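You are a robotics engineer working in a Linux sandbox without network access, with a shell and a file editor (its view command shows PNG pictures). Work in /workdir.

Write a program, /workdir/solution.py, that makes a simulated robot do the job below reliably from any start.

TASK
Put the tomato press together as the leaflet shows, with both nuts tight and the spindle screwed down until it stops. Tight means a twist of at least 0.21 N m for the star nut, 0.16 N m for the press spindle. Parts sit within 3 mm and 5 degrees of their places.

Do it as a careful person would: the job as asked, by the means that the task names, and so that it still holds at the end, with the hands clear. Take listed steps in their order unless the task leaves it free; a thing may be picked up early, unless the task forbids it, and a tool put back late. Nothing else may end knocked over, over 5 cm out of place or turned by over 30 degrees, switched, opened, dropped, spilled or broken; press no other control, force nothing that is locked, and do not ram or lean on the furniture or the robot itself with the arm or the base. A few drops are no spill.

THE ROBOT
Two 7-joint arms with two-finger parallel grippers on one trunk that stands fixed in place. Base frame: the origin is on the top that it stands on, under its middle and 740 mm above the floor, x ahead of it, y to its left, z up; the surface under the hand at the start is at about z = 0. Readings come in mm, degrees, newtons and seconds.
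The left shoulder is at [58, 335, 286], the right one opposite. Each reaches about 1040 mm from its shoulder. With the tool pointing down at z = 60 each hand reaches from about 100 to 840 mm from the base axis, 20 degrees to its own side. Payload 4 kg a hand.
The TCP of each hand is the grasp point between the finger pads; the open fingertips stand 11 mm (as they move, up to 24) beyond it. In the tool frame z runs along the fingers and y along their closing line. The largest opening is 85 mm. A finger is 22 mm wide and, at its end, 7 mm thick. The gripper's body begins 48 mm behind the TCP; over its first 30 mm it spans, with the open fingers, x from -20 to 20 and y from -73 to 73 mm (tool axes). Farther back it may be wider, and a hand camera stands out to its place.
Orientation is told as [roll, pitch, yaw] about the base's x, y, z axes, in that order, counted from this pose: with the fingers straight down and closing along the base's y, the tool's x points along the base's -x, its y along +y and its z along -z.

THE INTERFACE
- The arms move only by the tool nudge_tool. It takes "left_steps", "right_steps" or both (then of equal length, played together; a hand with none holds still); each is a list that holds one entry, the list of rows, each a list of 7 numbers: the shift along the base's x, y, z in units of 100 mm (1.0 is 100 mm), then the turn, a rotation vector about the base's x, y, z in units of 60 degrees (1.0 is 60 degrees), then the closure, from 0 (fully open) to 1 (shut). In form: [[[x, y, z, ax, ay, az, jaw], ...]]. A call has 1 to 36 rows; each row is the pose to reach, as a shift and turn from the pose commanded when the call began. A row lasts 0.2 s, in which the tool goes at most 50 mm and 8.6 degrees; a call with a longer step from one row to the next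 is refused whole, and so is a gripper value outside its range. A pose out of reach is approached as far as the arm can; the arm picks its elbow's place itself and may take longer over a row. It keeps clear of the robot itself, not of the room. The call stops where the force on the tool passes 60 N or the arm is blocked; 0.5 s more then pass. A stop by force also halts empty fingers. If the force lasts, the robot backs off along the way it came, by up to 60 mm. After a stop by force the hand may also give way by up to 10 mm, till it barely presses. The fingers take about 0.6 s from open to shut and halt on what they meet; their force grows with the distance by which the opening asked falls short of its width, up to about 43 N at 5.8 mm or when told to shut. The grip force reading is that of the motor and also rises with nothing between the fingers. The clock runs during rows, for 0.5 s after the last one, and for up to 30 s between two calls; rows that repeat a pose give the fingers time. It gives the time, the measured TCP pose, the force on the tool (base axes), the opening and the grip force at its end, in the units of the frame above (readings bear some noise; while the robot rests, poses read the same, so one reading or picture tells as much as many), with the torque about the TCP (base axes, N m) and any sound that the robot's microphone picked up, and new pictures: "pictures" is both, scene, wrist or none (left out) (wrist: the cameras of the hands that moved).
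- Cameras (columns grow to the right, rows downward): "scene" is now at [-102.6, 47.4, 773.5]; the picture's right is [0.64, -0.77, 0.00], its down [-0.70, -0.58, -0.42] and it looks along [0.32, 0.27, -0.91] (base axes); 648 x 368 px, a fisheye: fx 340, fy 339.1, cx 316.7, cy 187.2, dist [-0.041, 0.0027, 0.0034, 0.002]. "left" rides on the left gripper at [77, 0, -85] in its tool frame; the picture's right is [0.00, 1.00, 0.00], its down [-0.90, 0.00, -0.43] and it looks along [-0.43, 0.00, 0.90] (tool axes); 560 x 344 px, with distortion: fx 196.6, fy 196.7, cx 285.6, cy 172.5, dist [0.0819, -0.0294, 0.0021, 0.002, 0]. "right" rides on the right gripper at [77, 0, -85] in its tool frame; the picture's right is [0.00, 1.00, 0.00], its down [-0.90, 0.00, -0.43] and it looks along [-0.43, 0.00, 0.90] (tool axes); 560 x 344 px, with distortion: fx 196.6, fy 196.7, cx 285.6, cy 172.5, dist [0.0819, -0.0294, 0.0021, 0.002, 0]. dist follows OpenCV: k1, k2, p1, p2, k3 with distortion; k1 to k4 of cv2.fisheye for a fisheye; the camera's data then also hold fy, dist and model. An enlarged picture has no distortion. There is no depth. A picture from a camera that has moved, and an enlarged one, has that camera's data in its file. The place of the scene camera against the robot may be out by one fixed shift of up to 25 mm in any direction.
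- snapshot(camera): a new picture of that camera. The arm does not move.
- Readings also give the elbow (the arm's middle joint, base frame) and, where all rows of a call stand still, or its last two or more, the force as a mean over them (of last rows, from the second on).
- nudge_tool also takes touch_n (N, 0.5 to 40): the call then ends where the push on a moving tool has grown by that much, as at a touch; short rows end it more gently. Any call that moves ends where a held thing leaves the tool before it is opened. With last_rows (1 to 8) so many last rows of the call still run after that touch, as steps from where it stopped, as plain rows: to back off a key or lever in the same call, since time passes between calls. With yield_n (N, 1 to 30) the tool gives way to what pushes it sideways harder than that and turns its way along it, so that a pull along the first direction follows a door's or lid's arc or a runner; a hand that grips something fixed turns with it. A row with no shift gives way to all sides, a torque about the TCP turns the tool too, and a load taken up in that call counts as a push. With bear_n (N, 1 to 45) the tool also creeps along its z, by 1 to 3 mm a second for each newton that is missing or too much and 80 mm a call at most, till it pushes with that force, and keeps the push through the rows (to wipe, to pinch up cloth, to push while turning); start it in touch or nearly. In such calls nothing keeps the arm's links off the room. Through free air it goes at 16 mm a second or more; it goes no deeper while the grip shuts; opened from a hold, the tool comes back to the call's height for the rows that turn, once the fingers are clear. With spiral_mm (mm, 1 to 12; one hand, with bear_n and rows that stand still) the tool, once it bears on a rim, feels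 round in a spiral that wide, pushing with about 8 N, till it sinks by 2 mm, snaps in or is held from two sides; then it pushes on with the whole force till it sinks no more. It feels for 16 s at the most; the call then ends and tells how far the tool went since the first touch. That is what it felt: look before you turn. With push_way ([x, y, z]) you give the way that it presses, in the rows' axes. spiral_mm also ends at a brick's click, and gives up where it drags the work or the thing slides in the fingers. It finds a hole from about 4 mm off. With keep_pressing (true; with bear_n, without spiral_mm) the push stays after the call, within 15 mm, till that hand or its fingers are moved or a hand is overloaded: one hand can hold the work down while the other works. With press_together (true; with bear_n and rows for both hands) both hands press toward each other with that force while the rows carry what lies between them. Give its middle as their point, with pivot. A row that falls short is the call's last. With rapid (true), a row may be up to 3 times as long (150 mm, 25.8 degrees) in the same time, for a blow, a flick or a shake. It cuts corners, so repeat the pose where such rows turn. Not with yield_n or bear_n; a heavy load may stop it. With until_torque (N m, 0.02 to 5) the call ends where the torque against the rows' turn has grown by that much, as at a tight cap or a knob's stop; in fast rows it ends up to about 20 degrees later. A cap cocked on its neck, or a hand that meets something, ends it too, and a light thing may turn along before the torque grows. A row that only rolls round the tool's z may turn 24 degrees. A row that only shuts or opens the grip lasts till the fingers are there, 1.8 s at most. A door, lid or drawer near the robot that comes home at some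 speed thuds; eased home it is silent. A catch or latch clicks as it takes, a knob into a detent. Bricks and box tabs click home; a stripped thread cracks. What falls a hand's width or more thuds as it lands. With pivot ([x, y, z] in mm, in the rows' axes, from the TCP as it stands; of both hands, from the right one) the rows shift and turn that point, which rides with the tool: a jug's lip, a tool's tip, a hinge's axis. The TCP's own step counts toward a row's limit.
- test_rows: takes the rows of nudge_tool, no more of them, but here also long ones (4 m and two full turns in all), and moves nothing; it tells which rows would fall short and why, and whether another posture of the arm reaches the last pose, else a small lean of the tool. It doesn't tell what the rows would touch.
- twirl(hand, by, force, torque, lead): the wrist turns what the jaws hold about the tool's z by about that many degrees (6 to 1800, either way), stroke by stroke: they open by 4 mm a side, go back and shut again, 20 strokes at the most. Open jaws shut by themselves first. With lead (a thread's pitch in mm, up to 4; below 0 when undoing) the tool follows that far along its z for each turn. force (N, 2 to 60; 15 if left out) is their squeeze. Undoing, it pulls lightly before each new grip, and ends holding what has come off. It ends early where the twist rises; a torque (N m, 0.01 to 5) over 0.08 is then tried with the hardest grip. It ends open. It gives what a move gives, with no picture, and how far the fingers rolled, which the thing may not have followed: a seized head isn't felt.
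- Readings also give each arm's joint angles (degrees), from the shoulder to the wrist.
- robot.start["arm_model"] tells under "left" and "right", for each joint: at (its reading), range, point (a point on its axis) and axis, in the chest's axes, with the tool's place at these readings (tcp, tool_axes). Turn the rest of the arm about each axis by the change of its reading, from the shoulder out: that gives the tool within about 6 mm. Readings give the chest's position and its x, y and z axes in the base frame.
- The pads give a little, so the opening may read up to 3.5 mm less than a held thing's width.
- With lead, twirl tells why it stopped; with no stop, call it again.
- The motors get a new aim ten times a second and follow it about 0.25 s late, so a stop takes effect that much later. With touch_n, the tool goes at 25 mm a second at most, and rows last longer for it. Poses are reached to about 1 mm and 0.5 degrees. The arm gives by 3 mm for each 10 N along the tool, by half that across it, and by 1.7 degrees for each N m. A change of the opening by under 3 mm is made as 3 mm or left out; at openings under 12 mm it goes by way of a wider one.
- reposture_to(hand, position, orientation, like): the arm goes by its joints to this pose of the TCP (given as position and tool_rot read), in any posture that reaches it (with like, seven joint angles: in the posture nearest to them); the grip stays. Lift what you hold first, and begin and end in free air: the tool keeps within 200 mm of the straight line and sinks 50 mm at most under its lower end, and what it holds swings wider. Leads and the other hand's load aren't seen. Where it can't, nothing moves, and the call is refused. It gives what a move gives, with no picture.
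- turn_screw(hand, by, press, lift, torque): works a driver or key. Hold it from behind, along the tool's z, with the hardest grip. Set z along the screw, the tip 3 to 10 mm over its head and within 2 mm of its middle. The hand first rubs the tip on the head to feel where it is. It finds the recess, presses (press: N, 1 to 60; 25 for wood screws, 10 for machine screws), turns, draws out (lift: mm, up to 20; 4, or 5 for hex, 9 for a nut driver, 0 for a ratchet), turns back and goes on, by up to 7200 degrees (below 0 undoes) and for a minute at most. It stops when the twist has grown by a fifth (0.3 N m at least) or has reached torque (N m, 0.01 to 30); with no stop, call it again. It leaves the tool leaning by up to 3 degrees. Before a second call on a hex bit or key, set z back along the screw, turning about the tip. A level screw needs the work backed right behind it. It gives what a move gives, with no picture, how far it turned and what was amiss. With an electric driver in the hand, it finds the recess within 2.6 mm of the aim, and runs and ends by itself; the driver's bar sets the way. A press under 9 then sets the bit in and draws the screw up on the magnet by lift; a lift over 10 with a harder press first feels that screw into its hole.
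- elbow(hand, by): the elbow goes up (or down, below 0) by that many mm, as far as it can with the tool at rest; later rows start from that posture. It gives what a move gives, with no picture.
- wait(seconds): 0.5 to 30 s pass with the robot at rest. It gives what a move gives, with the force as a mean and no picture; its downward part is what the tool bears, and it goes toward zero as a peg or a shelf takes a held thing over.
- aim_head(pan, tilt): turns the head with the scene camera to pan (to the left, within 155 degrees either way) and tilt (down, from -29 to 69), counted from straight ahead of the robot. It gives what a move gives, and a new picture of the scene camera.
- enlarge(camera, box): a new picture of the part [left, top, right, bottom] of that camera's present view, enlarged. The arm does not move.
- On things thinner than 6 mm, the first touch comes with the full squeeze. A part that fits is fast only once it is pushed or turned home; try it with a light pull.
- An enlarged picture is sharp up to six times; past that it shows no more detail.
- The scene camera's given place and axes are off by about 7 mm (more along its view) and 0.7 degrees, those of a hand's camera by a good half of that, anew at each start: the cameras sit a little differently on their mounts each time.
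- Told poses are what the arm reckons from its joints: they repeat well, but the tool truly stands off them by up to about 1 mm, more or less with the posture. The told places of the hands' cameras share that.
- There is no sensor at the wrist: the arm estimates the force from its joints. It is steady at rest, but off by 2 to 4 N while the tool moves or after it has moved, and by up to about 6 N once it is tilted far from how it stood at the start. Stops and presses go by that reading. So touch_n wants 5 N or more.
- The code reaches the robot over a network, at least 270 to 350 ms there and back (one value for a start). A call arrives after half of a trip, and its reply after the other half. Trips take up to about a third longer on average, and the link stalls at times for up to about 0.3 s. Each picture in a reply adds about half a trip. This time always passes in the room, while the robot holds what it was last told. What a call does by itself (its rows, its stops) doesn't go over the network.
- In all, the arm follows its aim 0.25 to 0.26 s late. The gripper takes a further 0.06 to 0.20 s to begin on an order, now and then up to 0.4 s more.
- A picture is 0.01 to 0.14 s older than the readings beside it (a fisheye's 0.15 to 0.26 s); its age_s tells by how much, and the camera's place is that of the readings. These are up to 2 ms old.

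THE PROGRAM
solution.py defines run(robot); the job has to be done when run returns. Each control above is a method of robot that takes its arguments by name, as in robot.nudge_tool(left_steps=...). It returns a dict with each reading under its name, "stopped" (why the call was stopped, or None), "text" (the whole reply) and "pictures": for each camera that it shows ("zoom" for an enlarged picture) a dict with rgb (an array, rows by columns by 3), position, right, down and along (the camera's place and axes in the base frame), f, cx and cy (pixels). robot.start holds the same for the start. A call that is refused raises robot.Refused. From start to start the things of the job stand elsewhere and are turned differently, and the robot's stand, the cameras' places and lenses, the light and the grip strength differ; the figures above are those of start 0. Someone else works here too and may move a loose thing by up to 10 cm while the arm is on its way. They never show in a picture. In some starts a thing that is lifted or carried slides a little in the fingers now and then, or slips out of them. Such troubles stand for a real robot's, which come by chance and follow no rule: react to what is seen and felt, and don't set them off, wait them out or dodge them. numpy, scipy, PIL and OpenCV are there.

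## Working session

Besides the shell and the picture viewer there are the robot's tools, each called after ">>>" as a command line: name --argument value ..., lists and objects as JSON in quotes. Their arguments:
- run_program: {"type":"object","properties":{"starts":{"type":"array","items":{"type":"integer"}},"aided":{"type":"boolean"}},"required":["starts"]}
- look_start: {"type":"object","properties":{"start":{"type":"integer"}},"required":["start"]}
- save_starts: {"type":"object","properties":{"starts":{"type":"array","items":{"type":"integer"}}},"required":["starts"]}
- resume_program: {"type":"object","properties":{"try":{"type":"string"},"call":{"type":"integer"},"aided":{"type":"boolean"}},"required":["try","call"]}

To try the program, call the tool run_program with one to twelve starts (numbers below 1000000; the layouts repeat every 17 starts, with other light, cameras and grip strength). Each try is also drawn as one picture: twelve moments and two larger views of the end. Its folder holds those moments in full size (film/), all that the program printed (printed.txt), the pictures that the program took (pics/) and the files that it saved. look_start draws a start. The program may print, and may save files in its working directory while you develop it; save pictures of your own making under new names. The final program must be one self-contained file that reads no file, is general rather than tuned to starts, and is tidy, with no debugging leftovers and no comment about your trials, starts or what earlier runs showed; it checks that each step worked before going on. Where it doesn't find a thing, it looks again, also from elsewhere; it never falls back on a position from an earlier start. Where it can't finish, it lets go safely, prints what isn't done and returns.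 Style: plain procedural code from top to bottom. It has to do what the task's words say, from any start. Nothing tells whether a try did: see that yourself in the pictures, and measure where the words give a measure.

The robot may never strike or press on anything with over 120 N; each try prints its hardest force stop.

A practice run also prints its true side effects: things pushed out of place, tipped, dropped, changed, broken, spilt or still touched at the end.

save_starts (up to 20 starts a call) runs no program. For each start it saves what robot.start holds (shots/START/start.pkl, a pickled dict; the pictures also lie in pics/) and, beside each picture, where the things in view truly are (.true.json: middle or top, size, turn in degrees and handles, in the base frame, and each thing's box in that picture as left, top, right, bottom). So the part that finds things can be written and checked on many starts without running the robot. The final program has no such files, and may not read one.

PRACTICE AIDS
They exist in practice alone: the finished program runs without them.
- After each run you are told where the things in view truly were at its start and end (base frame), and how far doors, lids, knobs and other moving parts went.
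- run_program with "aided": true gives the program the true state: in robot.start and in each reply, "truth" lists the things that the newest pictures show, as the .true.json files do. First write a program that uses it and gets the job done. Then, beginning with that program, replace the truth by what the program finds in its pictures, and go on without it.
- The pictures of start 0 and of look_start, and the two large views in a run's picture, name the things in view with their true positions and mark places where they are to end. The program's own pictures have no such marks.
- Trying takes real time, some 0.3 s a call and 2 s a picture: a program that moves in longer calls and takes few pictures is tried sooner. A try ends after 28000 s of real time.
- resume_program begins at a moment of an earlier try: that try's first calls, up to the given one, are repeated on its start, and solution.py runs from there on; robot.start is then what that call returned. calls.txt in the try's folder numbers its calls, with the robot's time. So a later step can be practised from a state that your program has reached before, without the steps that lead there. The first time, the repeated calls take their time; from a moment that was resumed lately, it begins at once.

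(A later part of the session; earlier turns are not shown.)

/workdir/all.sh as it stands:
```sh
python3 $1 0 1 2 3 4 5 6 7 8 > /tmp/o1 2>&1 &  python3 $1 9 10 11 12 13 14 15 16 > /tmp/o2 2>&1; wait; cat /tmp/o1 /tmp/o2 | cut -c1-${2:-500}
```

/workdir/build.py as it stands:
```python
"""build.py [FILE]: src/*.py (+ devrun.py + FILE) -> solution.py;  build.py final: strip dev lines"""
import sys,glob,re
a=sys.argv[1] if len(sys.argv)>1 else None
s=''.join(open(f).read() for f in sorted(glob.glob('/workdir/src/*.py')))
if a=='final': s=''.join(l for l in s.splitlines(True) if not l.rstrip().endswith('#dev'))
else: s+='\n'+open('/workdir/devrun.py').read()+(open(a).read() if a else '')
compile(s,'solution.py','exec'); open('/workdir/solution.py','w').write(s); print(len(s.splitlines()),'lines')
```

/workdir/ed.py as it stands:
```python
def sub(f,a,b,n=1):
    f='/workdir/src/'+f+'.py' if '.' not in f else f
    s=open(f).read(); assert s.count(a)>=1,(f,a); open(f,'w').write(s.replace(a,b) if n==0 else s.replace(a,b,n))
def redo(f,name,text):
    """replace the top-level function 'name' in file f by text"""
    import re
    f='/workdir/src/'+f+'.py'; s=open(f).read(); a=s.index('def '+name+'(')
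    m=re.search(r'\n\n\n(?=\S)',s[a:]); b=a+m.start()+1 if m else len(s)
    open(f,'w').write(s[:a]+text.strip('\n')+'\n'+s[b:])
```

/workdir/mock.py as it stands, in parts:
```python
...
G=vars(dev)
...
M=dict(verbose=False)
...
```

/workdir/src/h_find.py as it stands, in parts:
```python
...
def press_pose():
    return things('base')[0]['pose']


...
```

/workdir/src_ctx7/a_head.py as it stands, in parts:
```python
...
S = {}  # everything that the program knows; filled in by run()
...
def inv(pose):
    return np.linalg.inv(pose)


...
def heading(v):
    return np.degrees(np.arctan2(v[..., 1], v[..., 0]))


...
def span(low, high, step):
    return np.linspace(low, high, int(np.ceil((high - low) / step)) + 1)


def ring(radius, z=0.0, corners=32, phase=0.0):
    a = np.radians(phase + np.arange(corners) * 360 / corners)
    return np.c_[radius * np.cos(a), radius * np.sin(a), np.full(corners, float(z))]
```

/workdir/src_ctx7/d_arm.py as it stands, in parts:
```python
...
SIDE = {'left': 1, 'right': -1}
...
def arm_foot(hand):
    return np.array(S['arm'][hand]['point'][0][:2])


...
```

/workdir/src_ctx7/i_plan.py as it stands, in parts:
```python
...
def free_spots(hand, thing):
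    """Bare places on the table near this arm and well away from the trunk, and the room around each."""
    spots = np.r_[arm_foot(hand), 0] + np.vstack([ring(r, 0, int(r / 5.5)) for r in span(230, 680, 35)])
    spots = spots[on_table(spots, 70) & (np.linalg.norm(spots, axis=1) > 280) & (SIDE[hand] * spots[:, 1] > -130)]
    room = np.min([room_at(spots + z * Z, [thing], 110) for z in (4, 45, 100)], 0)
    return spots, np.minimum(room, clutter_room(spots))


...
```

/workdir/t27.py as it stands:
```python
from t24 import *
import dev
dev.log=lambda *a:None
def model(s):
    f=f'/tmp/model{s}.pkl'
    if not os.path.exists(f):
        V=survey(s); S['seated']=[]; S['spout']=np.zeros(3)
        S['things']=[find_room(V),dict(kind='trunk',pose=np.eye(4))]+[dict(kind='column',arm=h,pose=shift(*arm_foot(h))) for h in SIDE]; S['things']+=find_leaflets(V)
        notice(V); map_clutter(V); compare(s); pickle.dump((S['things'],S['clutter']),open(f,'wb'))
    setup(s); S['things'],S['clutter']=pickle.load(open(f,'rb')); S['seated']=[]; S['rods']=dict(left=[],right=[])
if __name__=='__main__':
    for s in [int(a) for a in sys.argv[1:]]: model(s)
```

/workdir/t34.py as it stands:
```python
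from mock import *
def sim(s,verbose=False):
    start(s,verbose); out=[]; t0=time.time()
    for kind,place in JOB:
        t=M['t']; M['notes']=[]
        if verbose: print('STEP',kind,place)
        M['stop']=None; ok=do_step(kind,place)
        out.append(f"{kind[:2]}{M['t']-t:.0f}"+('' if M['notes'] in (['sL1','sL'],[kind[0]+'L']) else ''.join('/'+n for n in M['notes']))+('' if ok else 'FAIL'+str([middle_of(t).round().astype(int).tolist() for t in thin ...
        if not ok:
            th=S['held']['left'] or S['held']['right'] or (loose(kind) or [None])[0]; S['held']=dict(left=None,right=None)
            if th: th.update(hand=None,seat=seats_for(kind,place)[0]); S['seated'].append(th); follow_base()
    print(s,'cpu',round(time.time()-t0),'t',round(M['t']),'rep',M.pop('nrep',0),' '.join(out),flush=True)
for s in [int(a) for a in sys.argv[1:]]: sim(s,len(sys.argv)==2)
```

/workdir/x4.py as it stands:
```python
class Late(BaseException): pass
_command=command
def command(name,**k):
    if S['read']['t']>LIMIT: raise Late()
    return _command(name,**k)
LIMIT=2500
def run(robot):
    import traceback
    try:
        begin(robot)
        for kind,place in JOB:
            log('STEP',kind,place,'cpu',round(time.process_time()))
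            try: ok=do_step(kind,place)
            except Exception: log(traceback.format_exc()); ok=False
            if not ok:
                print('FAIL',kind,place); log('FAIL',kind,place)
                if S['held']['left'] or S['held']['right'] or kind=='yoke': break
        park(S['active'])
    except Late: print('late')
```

```bash
tail -c 6000 /tmp/bash_jobs.1000/b897ad1c97c4/stdout | tail -18; cat /tmp/bash_jobs.1000/b897ad1c97c4/stderr
```

```text
2372 lines
0 cpu 72 t 6548 rep 55 pl51/pL1/pL bl29 st31 st54 st56 st57 st89/sL2/sL1/sL st59 st54 st60 st89/sL2/sL1/sL st106/drag/drag/drag/sL1/sL ho53/hL1/hL yo55/yL1/yL nu1855/nL/nL/nL/nL/nL/nL/nL/nL/nL/nL/nL/nL/nL/nL/nL/nL/nL/nL/nL/nL/nL/nL/nL/nL/nL/nL/nL/nL/nL/nLFAIL[[485, 227, 11], [392, 558, 11]] nu1803/nL/nL/nL/nL/nL/nL/nL/nL/nL/nL/n
1 cpu 69 t 6673 rep 60 pl48 bl27 st30 st31 st65 st81/sL2/sL1/sL st79/sL2/sL1/sL st85/sL2/sL1/sL st94/sL2/sL1/sL st85/sL2/sL1/sL st83/sL2/sL1/sL st60 ho27 yo26 nu1758/nL1/nL1/nL/nL/nL/nL/nL/nL/nL/nL/nL/nL/nL/nL/nL/nL/nL/nL/nL/nL/nL/nL/nL/nL/nL/nL/nL/nL/nL/nLFAIL[[301, 52, 11], [411, 131, 11]] nu1882/nL/nL/nL/nL/nL/nL/nL/nL/nL/nL/
2 cpu 58 t 6589 rep 68 pl52 bl63/bR1/bL st33 st85/sL2/sL1/sL st55 st57 st83/sL2/sL1/sL st64 st53 st56 st60/sL1/sL/short4 st56 ho52/hL1/hL yo30 nu1861/nL/nL/nL/nL/nL/nL/nL/nL/nL/nL/nL/nL/nL/nL/nL/nL/nL/nL/nL/nL/nL/nL/nL/nL/nL/nL/nL/nL/nL/nLFAIL[[480, 192, 11], [370, 131, 11]] nu1824/nL/nL/nL/nL/nL/nL/nL/nL/nL/nL/nL/nL/nL/nL/nL/nL
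3 cpu 63 t 6625 rep 59 pl71/pR1/pL bl23 st33 st57 st56 st78/sL2/sL1/sL st63 st76/sL2/sL1/sL st77/sL2/sL1/sL st55 st129/yL1/sL2/sL1/sL st82/drag/sL1/sL ho28 yo27 nu1799/nL1/nL/nL/nL/nL/nL/nL/nL/nL/nL/nL/nL/nL/nL/nL/nL/nL/nL/nL/nL/nL/nL/nL/nL/nL/nL/nL/nL/nL/nLFAIL[[412, 70, 11], [481, 102, 11]] nu1782/nL/nL/nL/nL/nL/nL/nL/nL/nL/nL
4 cpu 90 t 7331 rep 347 pl151/pR1/pL/pL/pL bl122/bR1/bL st42 st73 st83/sL2/sL1/sL st85/sL2/sL1/sL st55 st60 st90/sL2/sL1/sL st96/sL1/sL/short6/short11/short4/short9/short4/short9/short14/short4/short9/short3/short9/short14 st30 st97/sL2/sL1/sL ho98/hL/hL/hL yo27 nu1952/nL/nL/nL/nL/nL/nL/nL/nL/nL/nL/nL/nL/nL/nL/nL/nL/nL/nL/nL/nL/
5 cpu 62 t 6851 rep 256 pl36 bl29 st67 st63 st63 st52 st59 st100/sL2/sL1/sL st54 st94/sL2/sL1/sL st59 st104/yL1/sL2/sL1/sL ho27 yo25 nu1940/nL/nL/nL/nL/nL/nL/nL/nL/nL/nL/nL/nL/nL/nL/nL/nL/nL/nL/nL/nL/nL/nL/nL/nL/nL/nL/nL/nL/nL/nLFAIL[[500, 159, 11], [390, 43, 11]] nu1805/nL/nL/nL/nL/nL/nL/nL/nL/nL/nL/nL/nL/nL/nL/nL/nL/nL/nL/nL/n
6 cpu 72 t 7078 rep 210 pl47/shift[41. 17.]/pL bl49/bL1/bL st58 st61 st60 st60 st62 st59 st78/sL2/sL1/sL st87/sL2/sL1/sL st65 st94/sL2/sL1/sL ho26 yo27 nu2311/nL1/nL/nL/nL/nL/nL/nL/nL/nL/nL/nL/nL/nL/nL/nL/nL/nL/nL/nL/nL/nL/nL/nL/nL/nL/nL/nL/nL/nL/nLFAIL[[69, 733, 11], [296, 3, 11]] nu1891/nL/nL/nL/nL/nL/nL/nL/nL/nL/nL/nL/nL/nL/n
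7 cpu 72 t 6745 rep 53 pl48 bl27 st65 st82/sL2/sL1/sL st61 st63 st77/sL2/sL1/sL st60 st59 st110/yL1/sL2/sL1/sL st100/drag/sL2/sL1/sL st73/drag/sL1/sL ho55/hL1/hL yo27 nu1805/nL/nL/nL/nL/nL/nL/nL/nL/nL/nL/nL/nL/nL/nL/nL/nL/nL/nL/nL/nL/nL/nL/nL/nL/nL/nL/nL/nL/nL/nLFAIL[[516, 221, 11], [341, -6, 11]] nu1796/nL/nL/nL/nL/nL/nL/nL/nL/
8 cpu 55 t 6635 rep 209 pl28 bl30 st27 st28 st71 st68 st81/sL2/sL1/sL st59 st54 st63 st78/sL2/sL1/sL st67 ho28 yo27 nu1879/nL1/nL/nL/nL/nL/nL/nL/nL/nL/nL/nL/nL/nL/nL/nL/nL/nL/nL/nL/nL/nL/nL/nL/nL/nL/nL/nL/nL/nL/nLFAIL[[476, 193, 11], [296, 3, 11]] nu1784/nL/nL/nL/nL/nL/nL/nL/nL/nL/nL/nL/nL/nL/nL/nL/nL/nL/nL/nL/nL/nL/nL/nL/nL/nL/
9 cpu 65 t 6774 rep 214 pl31 bl24 st31 st64 st64 st61 st73/sL2/sL1/sL st78/sL2/sL1/sL st59 st77/sL2/sL1/sL st58 st67 ho51/hL1/hL yo34 nu1913/nL/nL/nL/nL/nL/nL/nL/nL/nL/nL/nL/nL/nL/nL/nL/nL/nL/nL/nL/nL/nL/nL/nL/nL/nL/nL/nL/nL/nL/nLFAIL[[449, 129, 11], [409, 12, 11]] nu1819/nL/nL/nL/nL/nL/nL/nL/nL/nL/nL/nL/nL/nL/nL/nL/nL/nL/nL/nL/
10 cpu 75 t 6590 rep 251 pl31 bl28 st39 st29 st26 st27 st30 st57 st75/sL2/sL1/sL st53 st57 st72/drag/sL1/sL ho49/hL1/hL yo27 nu1817/nL/nL/nL/nL/nL/nL/nL/nL/nL/nL/nL/nL/nL/nL/nL/nL/nL/nL/nL/nL/nL/nL/nL/nL/nL/nL/nL/nL/nL/nLFAIL[[370, 529, 11], [449, 129, 11]] nu1773/nL/nL/nL/nL/nL/nL/nL/nL/nL/nL/nL/nL/nL/nL/nL/nL/nL/nL/nL/nL/nL/nL
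11 cpu 76 t 6803 rep 198 pl34 bl28 st60 st62 st74/sL2/sL1/sL st60 st58 st57 st57 st102/sL2/sL1/sL st59 st74/drag/sL1/sL ho54/hL1/hL yo26 nu1929/nL/nL/nL/nL/nL/nL/nL/nL/nL/nL/nL/nL/nL/nL/nL/nL/nL/nL/nL/nL/nL/nL/nL/nL/nL/nL/nL/nL/nL/nLFAIL[[341, -6, 11], [493, 67, 11]] nu1806/nL/nL/nL/nL/nL/nL/nL/nL/nL/nL/nL/nL/nL/nL/nL/nL/nL/nL/n
12 cpu 66 t 6858 rep 200 pl29 bl32 st68 st68 st56 st55 st58 st77/sL2/sL1/sL st54 st54 st124/yL1/sL2/sL1/sL st58 ho52/hL1/hL yo26 nu1889/nL1/nL/nL/nL/nL/nL/nL/nL/nL/nL/nL/nL/nL/nL/nL/nL/nL/nL/nL/nL/nL/nL/nL/nL/nL/nL/nL/nL/nL/nLFAIL[[476, 193, 11], [392, 102, 11]] nu1796/nL/nL/nL/nL/nL/nL/nL/nL/nL/nL/nL/nL/nL/nL/nL/nL/nL/nL/nL/nL/
13 cpu 86 t 6802 rep 205 pl38 bl41 st53 st56 st81/sL2/sL1/sL st80/sL2/sL1/sL st54 st85/sL2/sL1/sL st75/sL2/sL1/sL st55 st62 st74/drag/sL1/sL ho30 yo53/yL1/yL nu1857/nL/nL/nL/nL/nL/nL/nL/nL/nL/nL/nL/nL/nL/nL/nL/nL/nL/nL/nL/nL/nL/nL/nL/nL/nL/nL/nL/nL/nL/nLFAIL[[112, 869, 11], [69, 802, 11]] nu1844/nL/nL/nL/nL/nL/nL/nL/nL/nL/nL/nL/
14 cpu 58 t 5556 rep 199 pl30 bl28 st66 st56 st59 st83/sL2/sL1/sL st66 st79/sL2/sL1/sL st77/sL2/sL1/sL st77/sL2/sL1/sL st62 st80/drag/sL1/sL ho59/hL1/hL yo27 nu2421/nL/nL/nL/nL/nL/nL/nL/nL/nL/nL/nL/nL/nL/nL/nL/nL/nL/nL/nL/nL/nL/nL/nL/nL/nL/nL/nL/nL/nL/nLFAIL[[531, 295, 11]] nu25/search/searchFAIL[] sp2220/sL1/sL/sL/sL/sL/sL/sL/s
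15 cpu 61 t 6710 rep 90 pl49 bl72/bR1/bL st69 st56 st58 st53 st87/sL2/sL1/sL st83/sL2/sL1/sL st76/sL2/sL1/sL st60 st58 st78/drag/sL1/sL ho28 yo27 nu1801/nR1/nL/nL/nL/nL/nL/nL/nL/nL/nL/nL/nL/nL/nL/nL/nL/nL/nL/nL/nL/nL/nL/nL/nL/nL/nL/nL/nL/nL/nLFAIL[[370, 131, 11], [271, -38, 11]] nu1763/nL/nL/nL/nL/nL/nL/nL/nL/nL/nL/nL/nL/nL/nL/n
16 cpu 62 t 6484 rep 68 pl28 bl70/bL1/bL st35 st28 st54 st56 st89/sL2/sL1/sL st69 st79/sL2/sL1/sL st84/sL2/sL1/sL st84/sL2/sL1/sL st60 ho27 yo26 nu1823/nR1/nL/nL/nL/nL/nL/nL/nL/nL/nL/nL/nL/nL/nL/nL/nL/nL/nL/nL/nL/nL/nL/nL/nL/nL/nL/nL/nL/nL/nLFAIL[[342, -69, 11], [392, 102, 11]] nu1793/nL/nL/nL/nL/nL/nL/nL/nL/nL/nL/nL/nL/nL/nL/nL

real	10m17.568s
user	16m35.983s
sys	0m0.722s
```

```bash
cd /workdir && cat >> mock.py <<'EOF'
_ph=G['push_home']
def mock_push(hand,seat):
    M['stop']=(press_pose()@seat@inv(S['held'][hand]['grip']))[2,3]; r=_ph(hand,seat); M['stop']=None; return r
G['push_home']=mock_push
EOF
grep -h -A14 "pick nut\|pick spindle" runs/017_*/log.txt | grep -h "seat height" | head -20; grep -h "seat height" runs/017_start{36,42,44,50}/log.txt | awk '{print $4}' | tr '\n' ' '; python3 t34.py 4 2>&1 | cut -c1-200 | head -90
```

```text
1727   seat height 0.2
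1048   seat height 3.8
1303   seat height 0.7
1008   seat height -1.2
782   seat height -1.2
1016   seat height -0.8
1100   seat height -1.0
1337   seat height -1.8
1614   seat height 8.5
1078   seat height -2.2
1474   seat height -0.4
1743   seat height -3.0
0.1 -0.1 0.4 0.2 1.1 0.0 0.5 0.3 0.3 0.2 0.5 1.3 0.8 -0.2 3.8 0.7 -1.2 1.0 0.3 0.2 0.1 0.8 0.5 0.3 0.5 0.7 0.1 -0.1 0.9 1.2 17.8 -1.2 -1.3 -3.1 0.4 0.6 1.4 1.8 1.6 2.0 23.4 20.9 21.9 20.8 24.0 0.2 0.9 0.3 -0.5 0.8 0.8 0.2 -1.2 -0.8 -0.7 1.4 0.7 1.4 1.1 2.3 0.7 0.4 27.0 26.6 -1.1 0.2 0.5 0.3 0.7 0.6 23.3 9.7 -2.2 -0.4 -3.0    NO way_by_rows right [ 72. 380. 430.   0.  -5.   0.] [-30. 270. 430.   0.  -0.  -0.] [66.  6. -7. 78.  1. 91. -1.] [-31.  -6.  -0.  89.  -0.  96.   0.] [None, np.float64(430.0)]
57   by joints 2 [66.  6. -7. 78.  1. 91. -1.] [-31.  -6.  -0.  89.  -0.  96.   0.]
   NO way_by_rows left [ 39. 400. 430.  -0.  -0. 141.] [ 88. 430. 430.  -0. -25.  -0.] [ -20.   12.   26.   71.   -5.   98. -135.] [-89.  -2.  -0.  91.  -0.  66.   0.] [None, np.float64(430.0)]
64   by joints 2 [ -20.   12.   26.   71.   -5.   98. -135.] [-89.  -2.  -0.  91.  -0.  66.   0.]
   NO way_by_rows left [ 48. 430. 430.  -0. -25.  -0.] [  8. 380. 430.  -0. -15.  -0.] [-70.  -2. -21.  91.  -1.  66.   1.] [-9. -2. -0. 88. -0. 79.  0.] [None, np.float64(430.00001626610776)]
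79   by joints 2 [-70.  -2. -21.  91.  -1.  66.   1.] [-9. -2. -0. 88. -0. 79.  0.]
STEP plate 0
40  task left 2.3
   NO way_by_rows right [-30. 270. 430.  -0.  -0.   0.] [ 130.  316.  155.  -20.    3. -100.] [-31.  -6.  -0.  89.  -0.  96.   0.] [ 155.   20.   11.  119.   19.   51. -128.] [None, np.float64(429.999
   NO way_by_joints right [-31.  -6.  -0.  89.  -0.  96.   0.] [ 155.   20.   11.  119.   19.   51. -128.]
45   by joints None [-31.  -6.  -0.  89.  -0.  96.   0.] [ 155.   20.   11.  119.   19.   51. -128.]
   NO travel right [ 130.  316.  155.  -20.    3. -100.] [ 155.   20.   11.  119.   19.   51. -128.]
   NO go_over right [127. 314.  50. -20.   2. -97.] 128.0 40.0
45  task left 2.3
   NO way_by_rows right [-30. 270. 430.  -0.  -0.   0.] [130. 316. 155. -20.   3.  80.] [-31.  -6.  -0.  89.  -0.  96.   0.] [155.  20.  11. 119.  19.  51.  52.] [None, np.float64(429.99906297911184)]
45   by joints 4 [-31.  -6.  -0.  89.  -0.  96.   0.] [155.  20.  11. 119.  19.  51.  52.]
61  pick plate right [-124.7  -76.8   33. ] aim 1 lean 20.0 open 43 
64   feel  [ 0. -0.  0.] [0. 0. 0.]
65   gap 32 [0. 0. 0.] [ 0. -0.  0.]
67   lifted 32 [0. 0. 0.] [0.0, 0.0, 0.0]
77   feel  [ 0. -0.  0.] [0. 0. 0.]
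80  task left 2.3
   NO way_by_rows right [142. 464. 153. -15.  13.  48.] [-30. 270. 430.   0.  -0.  -0.] [157.  40.  12.  82.   6.  74.  41.] [-31.  -6.  -0.  89.  -0.  96.   0.] [None, np.float64(430.0)]
80   by joints 5 [157.  46.  12.  85.   5.  65.  40.] [-31.  -6.  -0.  89.  -0.  96.   0.]
   NO way_by_rows left [ 60. 330. 430.   0.  -0.   0.] [-134.  522.  155.   12.   16.  -36.] [-36.   2.  25.  82.  -1.  96.   1.] [142.  49.   4.  62.   7.  86.  30.] [None, np.float64(429.99990362975
98   by joints 5 [-36.   2.  25.  82.  -1.  96.   1.] [142.  49.   4.  62.   7.  86.  30.]
118  pick plate left [-286.   -40.5   33. ] aim None lean 20.0 open 43 
121   feel  [0. 0. 0.] [0. 0. 0.]
122   gap 32 [0. 0. 0.] [0. 0. 0.]
123   lifted 32 [0. 0. 0.] [0.0, 0.0, 0.0]
   NO way_by_rows left [-133.  511.  178.   12.   16.  -37.] [-29. 234. 178.   5.  19. -16.] [141.  46.   4.  64.   8.  87.  30.] [ 34.  16.   1. 119.   4.  65.   9.] [None, np.float64(178.07001715568
   NO way_by_joints left [141.  46.   4.  64.   8.  87.  30.] [ 34.  16.   1. 119.   4.  65.   9.]
123   by joints None [141.  52.   4.  70.   8.  76.  29.] [ 34.  16.   1. 119.   4.  64.   9.]
   NO travel left [-29. 234. 176.   5.  19. -16.] [ 34.  16.   1. 119.   4.  64.   9.]
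   NO go_over left [-29. 234.  68.   5.  19. -16.] 126.1
131   feel  [0. 0. 0.] [0. 0. 0.]
134  task left 2.6
138  pick plate left [-286.   -40.5   33. ] aim None lean 20.0 open 43 
140   feel  [0. 0. 0.] [0. 0. 0.]
142   gap 32 [0. 0. 0.] [0. 0. 0.]
143   lifted 32 [0. 0. 0.] [0.0, 0.0, 0.0]
   NO way_by_rows left [-133.  512.  178.    9.   18.  -27.] [-28. 233. 178. -14.  15.  43.] [140.  47.   5.  61.   4.  90.  23.] [ 10.  14.  -5. 122. -10.  62. -25.] [None, np.float64(178.07002001396
   NO way_by_joints left [140.  47.   5.  61.   4.  90.  23.] [ 10.  14.  -5. 122. -10.  62. -25.]
143   by joints None [140.  53.   5.  67.   4.  78.  22.] [ 10.  14.  -5. 122. -10.  61. -24.]
   NO travel left [-28. 233. 176. -14.  15.  43.] [ 10.  14.  -5. 122. -10.  61. -24.]
   NO go_over left [-28. 233.  68. -14.  15.  43.] 126.1
151   feel  [0. 0. 0.] [0. 0. 0.]
154  task left 2.7
155  pick plate left [-286.   -40.5   33. ] aim None lean 20.0 open 43 
157   feel  [0. 0. 0.] [0. 0. 0.]
159   gap 32 [0. 0. 0.] [0. 0. 0.]
160   lifted 32 [0. 0. 0.] [0.0, 0.0, 0.0]
   NO way_by_rows left [-134.  509.  178.   18.    8.  -66.] [-30. 230. 178.  19.   5. -75.] [143.  41.  -1.  74.  18.  77.  50.] [ 58.   9.   8. 129.  18.  56.  42.] [None, np.float64(178.07000802780
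160   by joints 5 [143.  47.  -1.  80.  19.  65.  47.] [ 58.   9.   8. 129.  18.  55.  42.]
185   feel  [-0.1  0.   0. ] [0. 0. 0.]
189   feel  [-0.  0.  6.] [0. 0. 0.]
189   seat height [0. 0.]
STEP block 0
191  task left 0.4
   NO way_by_rows left [-33. 234. 153.  19.   6. -71.] [ 60. 330. 430.   0.  -0.  -0.] [ 59.  13.   7. 130.  18.  51.  39.] [-60.   2.  -0.  82.   0.  96.   0.] [None, np.float64(430.0)]
191   by joints 2 [ 60.  21.   8. 134.  20.  40.  35.] [-60.   2.  -0.  82.   0.  96.   0.]
   NO way_by_rows right [-30. 270. 430.  -0.  -0.   0.] [111. 126. 152. -25.  31.  39.] [-31.  -6.  -0.  89.  -0.  96.   0.] [134.  24.  -1. 130.  11.  66.   7.] [None, np.float64(429.99906297911184)]
201   by joints 4 [-31.  -6.  -0.  89.  -0.  96.   0.] [134.  24.  -1. 130.  11.  66.   7.]
217  pick block right [  46.2 -230.2   22.4] aim 1 lean 40.0 open 51 
220   feel  [-0.  -0.   0.1] [0. 0. 0.]
221   gap 40 [0. 0. 0.] [-0.  -0.   0.1]
222   lifted 40 [0. 0. 0.] [0.0, 0.0, 0.0]
   NO way_by_rows right [102. 107. 163. -30.  27.  48.] [141. 457. 163. -30.  26.  49.] [133.  20.   0. 134.  12.  66.   8.] [159.  51.   9.  67.  17.  95.  35.] [None, np.float64(162.55725960061378),
222   by joints 2 [134.  36.   1. 138.  14.  45.   3.] [159.  51.   9.  67.  17.  95.  35.]
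235   feel  [ 0. -0. -0.] [0. 0. 0.]
238  task left 0.4
   NO way_by_rows right [143. 475. 151. -29.  27.  47.] [-30. 270. 430.   0.  -0.  -0.] [160.  55.   9.  61.  16.  97.  34.] [-31.  -6.  -0.  89.  -0.  96.   0.] [None, np.float64(430.0)]
238   by joints 5 [160.  62.   8.  64.  15.  88.  31.] [-31.  -6.  -0.  89.  -0.  96.   0.]
   NO way_by_rows left [ 60. 330. 430.   0.  -0.   0.] [-135.  510.  153.   20.    4.  -80.] [-60.   2.  -0.  82.   0.  96.   0.] [151.  40.   9.  82.  15.  66.  64.] [None, np.float64(429.99955103358
257   by joints 6 [-60.   2.  -0.  82.   0.  96.   0.] [151.  40.   9.  82.  15.  66.  64.]
279  pick block left [-286.   -40.5   22.4] aim None lean 20.0 open 51 
281   feel  [0. 0. 0.] [0. 0. 0.]
283   gap 40 [0. 0. 0.] [0. 0. 0.]
284   lifted 40 [0. 0. 0.] [0.0, 0.0, 0.0]
   NO way_by_rows left [-134.  508.  169.   20.    3.  -81.] [-29. 234. 169.   5.  19. -16.] [150.  38.   9.  82.  15.  67.  66.] [ 34.  17.   1. 120.   4.  63.   9.] [None, np.float64(169.21269592660
284   by joints 5 [150.  45.   9.  87.  15.  56.  62.] [ 34.  17.   1. 120.   4.  63.   9.]
307   feel  [-0.  0.  0.] [0. 0. 0.]
311   feel  [-0.  0.  6.] [0. 0. 0.]
311   seat height [0. 0.]
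STEP stave 0
313  task left 0.4
   NO way_by_rows left [-30. 247. 154.   5.  19. -15.] [ 49. 257. 152.  -7.  13.  27.] [ 35.  20.   1. 119.   4.  61.   8.] [-58.  17.  -3. 122.  -5.  55. -17.] [None, np.float64(153.8094160122484), 2
313   by joints 3 [ 35.  20.   1. 119.   4.  61.   8.] [-58.  17.  -3. 122.  -5.  55. -17.]
325  pick stave left [223.8 510.9  50. ] aim None lean 15.0 open 21 
327   feel  [-0. -0.  0.] [0. 0. 0.]
```

```bash
cd /workdir && cat > /tmp/e.py <<'EOF'
from ed import *
sub('i_plan', """    spots = np.r_[arm_foot(hand), 0] + np.vstack([ring(r, 0, int(r / 5.5)) for r in span(230, 680, 35)])
""", """    spots = np.vstack([ring(r, 0, int(r / 5.5)) for r in span(230, 680, 35)])
    spots = np.r_[arm_foot(hand), 0] + spots[SIDE[hand] * heading(spots) > -85]
""")
EOF
PYTHONPATH=/workdir python3 /tmp/e.py; python3 build.py x4.py; time sh all.sh t34.py 330
```

```text
2373 lines
0 cpu 32 t 1264 rep 28 pl51/pL1/pL bl29 st31 st54 st54 st59 st85/sL2/sL1/sL st59 st53 st53 st87/sL2/sL1/sL st104/drag/drag/drag/sL1/sL ho58/hL1/hL yo59/yL1/yL nu120 nu114 sp155
1 cpu 17 t 1258 rep 32 pl48 bl27 st30 st30 st65 st82/sL2/sL1/sL st79/sL2/sL1/sL st85/sL2/sL1/sL st94/sL2/sL1/sL st83/sL2/sL1/sL st82/sL2/sL1/sL st64 ho26 yo26 nu153/nL1/nL1/nL nu110 sp133
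2 cpu 13 t 1197 rep 23 pl52 bl62/bR1/bL st33 st85/sL2/sL1/sL st54 st57 st83/sL2/sL1/sL st61 st56 st54 st58 st56 ho51/hL1/hL yo27 nu111 nu107 sp148
3 cpu 20 t 1273 rep 27 pl71/pR1/pL bl23 st33 st56 st54 st78/sL2/sL1/sL st63 st76/sL2/sL1/sL st77/sL2/sL1/sL st54 st129/yL1/sL2/sL1/sL st82/drag/sL1/sL ho26 yo27 nu134/nL1/nL nu110 sp139
4 cpu 20 t 1383 rep 60 pl89/pR1/pL bl91/bR1/bL st37 st72 st77/sL2/sL1/sL st81/sL2/sL1/sL st65 st59 st83/sL2/sL1/sL st54 st59 st93/sL2/sL1/sL ho72/hL/hL yo26 nu116 nu108 sp161
5 cpu 14 t 1254 rep 33 pl37 bl29 st67 st63 st63 st52 st58 st100/sL2/sL1/sL st53 st92/sL2/sL1/sL st57 st104/yL1/sL2/sL1/sL ho26 yo25 nu114 nu122 sp152
6 cpu 16 t 1262 rep 24 pl47/shift[41. 17.]/pL bl49/bL1/bL st58 st61 st60 st60 st62 st58 st78/sL2/sL1/sL st87/sL2/sL1/sL st63 st94/sL2/sL1/sL ho26 yo27 nu134/nL1/nL nu112 sp147
7 cpu 24 t 1289 rep 30 pl48 bl27 st64 st82/sL2/sL1/sL st61 st61 st77/sL2/sL1/sL st55 st55 st121/yL1/sL2/sL1/sL st99/drag/sL2/sL1/sL st72/drag/sL1/sL ho55/hL1/hL yo27 nu115 nu112 sp116
8 cpu 13 t 1139 rep 33 pl28 bl30 st26 st27 st71 st68 st80/sL2/sL1/sL st58 st53 st63 st78/sL2/sL1/sL st67 ho27 yo27 nu143/nL1/nL nu112 sp141
9 cpu 15 t 1143 rep 21 pl31 bl24 st29 st64 st58 st54 st73/sL2/sL1/sL st74/sL2/sL1/sL st53 st77/sL2/sL1/sL st57 st67 ho49/hL1/hL yo34 nu110 nu112 sp139
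10 cpu 16 t 1022 rep 19 pl31 bl28 st37 st27 st27 st27 st29 st55 st75/sL2/sL1/sL st54 st57 st72/drag/sL1/sL ho48/hL1/hL yo27 nu111 nu121 sp158
11 cpu 15 t 1228 rep 28 pl34 bl28 st59 st61 st74/sL2/sL1/sL st60 st58 st56 st57 st101/sL2/sL1/sL st59 st77/drag/sL1/sL ho57/hL1/hL yo26 nu117 nu121 sp143
12 cpu 16 t 1236 rep 28 pl29 bl32 st67 st68 st56 st55 st56 st77/sL2/sL1/sL st54 st54 st122/yL1/sL2/sL1/sL st58 ho51/hL1/hL yo26 nu134/nL1/nL nu108 sp150
13 cpu 17 t 1260 rep 28 pl39 bl41 st52 st55 st80/sL2/sL1/sL st78/sL2/sL1/sL st54 st85/sL2/sL1/sL st75/sL2/sL1/sL st54 st61 st73/drag/sL1/sL ho29 yo53/yL1/yL nu123 nu129 sp139
14 cpu 16 t 1136 rep 23 pl30 bl28 st65 st55 st59 st83/sL2/sL1/sL st64 st79/sL2/sL1/sL st77/sL2/sL1/sL st77/sL2/sL1/sL st61 st80/drag/sL1/sL ho50/hL1/hL yo27 nu114 nu0/search/searchFAIL[] sp147
15 cpu 19 t 1249 rep 32 pl50 bl71/bR1/bL st67 st55 st58 st53 st86/sL2/sL1/sL st81/sL2/sL1/sL st76/sL2/sL1/sL st56 st58 st72/drag/sL1/sL ho27 yo27 nu149/nR1/nL nu111 sp111
16 cpu 15 t 1246 rep 34 pl28 bl70/bL1/bL st33 st27 st55 st56 st88/sL2/sL1/sL st69 st79/sL2/sL1/sL st83/sL2/sL1/sL st83/sL2/sL1/sL st58 ho27 yo26 nu159/nR1/nL nu121 sp143
real	2m53.162s
user	4m30.789s
sys	0m0.401s
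```

```bash
cd /workdir && python3 t34.py 4 2>&1 | cut -c1-220 | sed -n '/STEP hoop/,/STEP yoke/p'; python3 t34.py 1 2>&1 | cut -c1-220 | sed -n '/STEP nut 0/,/STEP nut 1/p' | grep -v "feel\|gap\|lifted"
```

```text
STEP hoop 0
899  task left 1.4
   NO way_by_rows left [-45. 215. 161.   5.  14. -18.] [-134.  305.  153.    0.    0. -106.] [ 49.  12.   0. 127.   4.  56.  11.] [133.  13.  -1. 125.   0.  42. 106.] [None, np.float64(161.403824931305), 200, 270, 350, 4
899   by joints 4 [ 49.  12.   0. 127.   4.  56.  11.] [133.  13.  -1. 125.   0.  42. 106.]
915  pick hoop left [-95.3 142.4   8. ] aim None lean 0.0 open 30.5 
917   feel  [0. 0. 0.] [0. 0. 0.]
919   gap 19.5 [0. 0. 0.] [0. 0. 0.]
920   lifted 19.5 [0. 0. 0.] [0.0, 0.0, 0.0]
   NO way_by_rows left [-134.  305.  157.    0.   -0. -106.] [ -32.  292.  162.    0.    0. -102.] [133.  13.  -1. 125.   0.  43. 106.] [ 31.  10.  -1. 126.   0.  44. 103.] [None, np.float64(162.3764894330851), 200, 270,
   NO way_by_joints left [133.  13.  -1. 125.   0.  43. 106.] [ 31.  10.  -1. 126.   0.  44. 103.]
920   by joints None [133.  25.  -0. 131.   1.  23. 106.] [ 31.  10.  -1. 126.   0.  44. 103.]
   NO travel left [ -32.  292.  162.    0.    0. -102.] [ 31.  10.  -1. 126.   0.  44. 103.]
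   NO go_over left [ -32.  292.  133.    0.    0. -102.] 133.8
   NO way_by_rows left [-134.  305.  157.    0.   -0. -106.] [ 45. 433. 157.   0.  -0. -85.] [133.  13.  -1. 125.   0.  43. 106.] [-45.  26.  -0. 102.   0.  51.  85.] [None, np.float64(156.57659793737787), 200, 270, 350,
   NO way_by_joints left [133.  13.  -1. 125.   0.  43. 106.] [-45.  26.  -0. 102.   0.  51.  85.]
920   by joints None [133.  25.  -0. 131.   1.  23. 106.] [-45.  26.  -0. 102.   0.  51.  85.]
   NO travel left [ 45. 433. 157.   0.  -0. -85.] [-45.  26.  -0. 102.   0.  51.  85.]
   NO go_over left [ 45. 433.  29.   0.  -0. -85.] 128.0
   NO way_by_rows left [-134.  305.  157.    0.   -0. -106.] [ 53. 413. 157.   0.  -0. -13.] [133.  13.  -1. 125.   0.  43. 106.] [-54.  24.  -0. 106.   0.  50.  13.] [None, np.float64(156.57659793737787), 200, 270, 350,
   NO way_by_joints left [133.  13.  -1. 125.   0.  43. 106.] [-54.  24.  -0. 106.   0.  50.  13.]
920   by joints None [133.  25.  -0. 131.   1.  23. 106.] [-54.  24.  -0. 106.   0.  50.  13.]
   NO travel left [ 53. 413. 157.   0.  -0. -13.] [-54.  24.  -0. 106.   0.  50.  13.]
   NO go_over left [ 53. 413.  29.   0.  -0. -13.] 128.0
   NO way_by_rows left [-134.  305.  157.    0.   -0. -106.] [  36.  410.  157.    0.   -0. -136.] [133.  13.  -1. 125.   0.  43. 106.] [-37.  24.  -0. 106.   0.  50. 136.] [None, np.float64(156.57659793737787), 200, 270
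   NO way_by_joints left [133.  13.  -1. 125.   0.  43. 106.] [-37.  24.  -0. 106.   0.  50. 136.]
920   by joints None [133.  25.  -0. 131.   1.  23. 106.] [-37.  24.  -0. 106.   0.  50. 136.]
   NO travel left [  36.  410.  157.    0.   -0. -136.] [-37.  24.  -0. 106.   0.  50. 136.]
   NO go_over left [  36.  410.   29.    0.   -0. -136.] 128.0
   NO way_by_rows left [-134.  305.  157.    0.   -0. -106.] [ 51. 387. 157.   0.  -0.  49.] [133.  13.  -1. 125.   0.  43. 106.] [-52.  22.  -0. 111.   0.  48. -49.] [None, np.float64(156.57659793737787), 200, 270, 350,
   NO way_by_joints left [133.  13.  -1. 125.   0.  43. 106.] [-52.  22.  -0. 111.   0.  48. -49.]
920   by joints None [133.  25.  -0. 131.   1.  23. 106.] [-52.  22.  -0. 111.   0.  48. -49.]
   NO travel left [ 51. 387. 157.   0.  -0.  49.] [-52.  22.  -0. 111.   0.  48. -49.]
   NO go_over left [ 51. 387.  29.   0.  -0.  49.] 128.0
   NO way_by_rows left [-134.  305.  157.    0.   -0. -106.] [ 43. 537. 157.   0.  -0. -83.] [133.  13.  -1. 125.   0.  43. 106.] [-43.  38.   0.  80.  -0.  61.  84.] [None, np.float64(156.57659793737787), 200, 270, 350,
   NO way_by_joints left [133.  13.  -1. 125.   0.  43. 106.] [-43.  38.   0.  80.  -0.  61.  84.]
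920   by joints None [133.  25.  -0. 131.   1.  23. 106.] [-43.  38.   0.  80.  -0.  61.  84.]
   NO travel left [ 43. 537. 157.   0.  -0. -83.] [-43.  38.   0.  80.  -0.  61.  84.]
   NO go_over left [ 43. 537.  29.   0.  -0. -83.] 128.0
928   feel  [0. 0. 0.] [0. 0. 0.]
935  task left 1.4
940  pick hoop left [-95.3 142.4   8. ] aim None lean 0.0 open 30.5 
943   feel  [0. 0. 0.] [0. 0. 0.]
944   gap 19.5 [0. 0. 0.] [0. 0. 0.]
945   lifted 19.5 [0. 0. 0.] [0.0, 0.0, 0.0]
   NO way_by_rows left [-140.  289.  157.   -0.   -0.   50.] [-32. 292. 162.   0.   0.  78.] [164.  11.  29. 128.  -8.  43. -40.] [ 31.  10.  -1. 126.   0.  44. -77.] [None, np.float64(162.3764894330851), 200, 270, 350, 
945   by joints 4 [154.  25.  20. 135. -21.  23. -28.] [ 31.  10.  -1. 126.   0.  44. -77.]
964   feel  [-0.  0.  0.] [0. 0. 0.]
968   feel  [-0.  0.  6.] [0. 0. 0.]
968   seat height [0. 0.]
STEP yoke 0
STEP nut 0
862  task left 1.1
870  pick nut left [155.5 280.1  11. ] aim 1 lean 30.0 open 40 
887  task left 1.1
893  pick nut left [102.   -8.4  11. ] aim 1 lean 15.0 open 40 
909  task left 1.1
914  pick nut left [326.7  75.7  11. ] aim None lean 0.0 open 40 
930   seat height [0. 0.]
970   STOPPED twirl torque asked
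970   twirl t [  0.  -0. 143.] [ 31.9  11.3   4.9 130.1  -1.5  38.6 -85.7] 
1012   STOPPED twirl torque asked
1012   twirl t [  0.  -0. 134.] [ 31.4  12.6   4.3 130.9  -1.6  36.5 -82.9] 
STEP nut 1
```

```bash
cd /workdir && python3 build.py x4.py && df -h . | tail -1
```

```text
2373 lines
/dev/vda        252G  5.4G   76G   7% /
```

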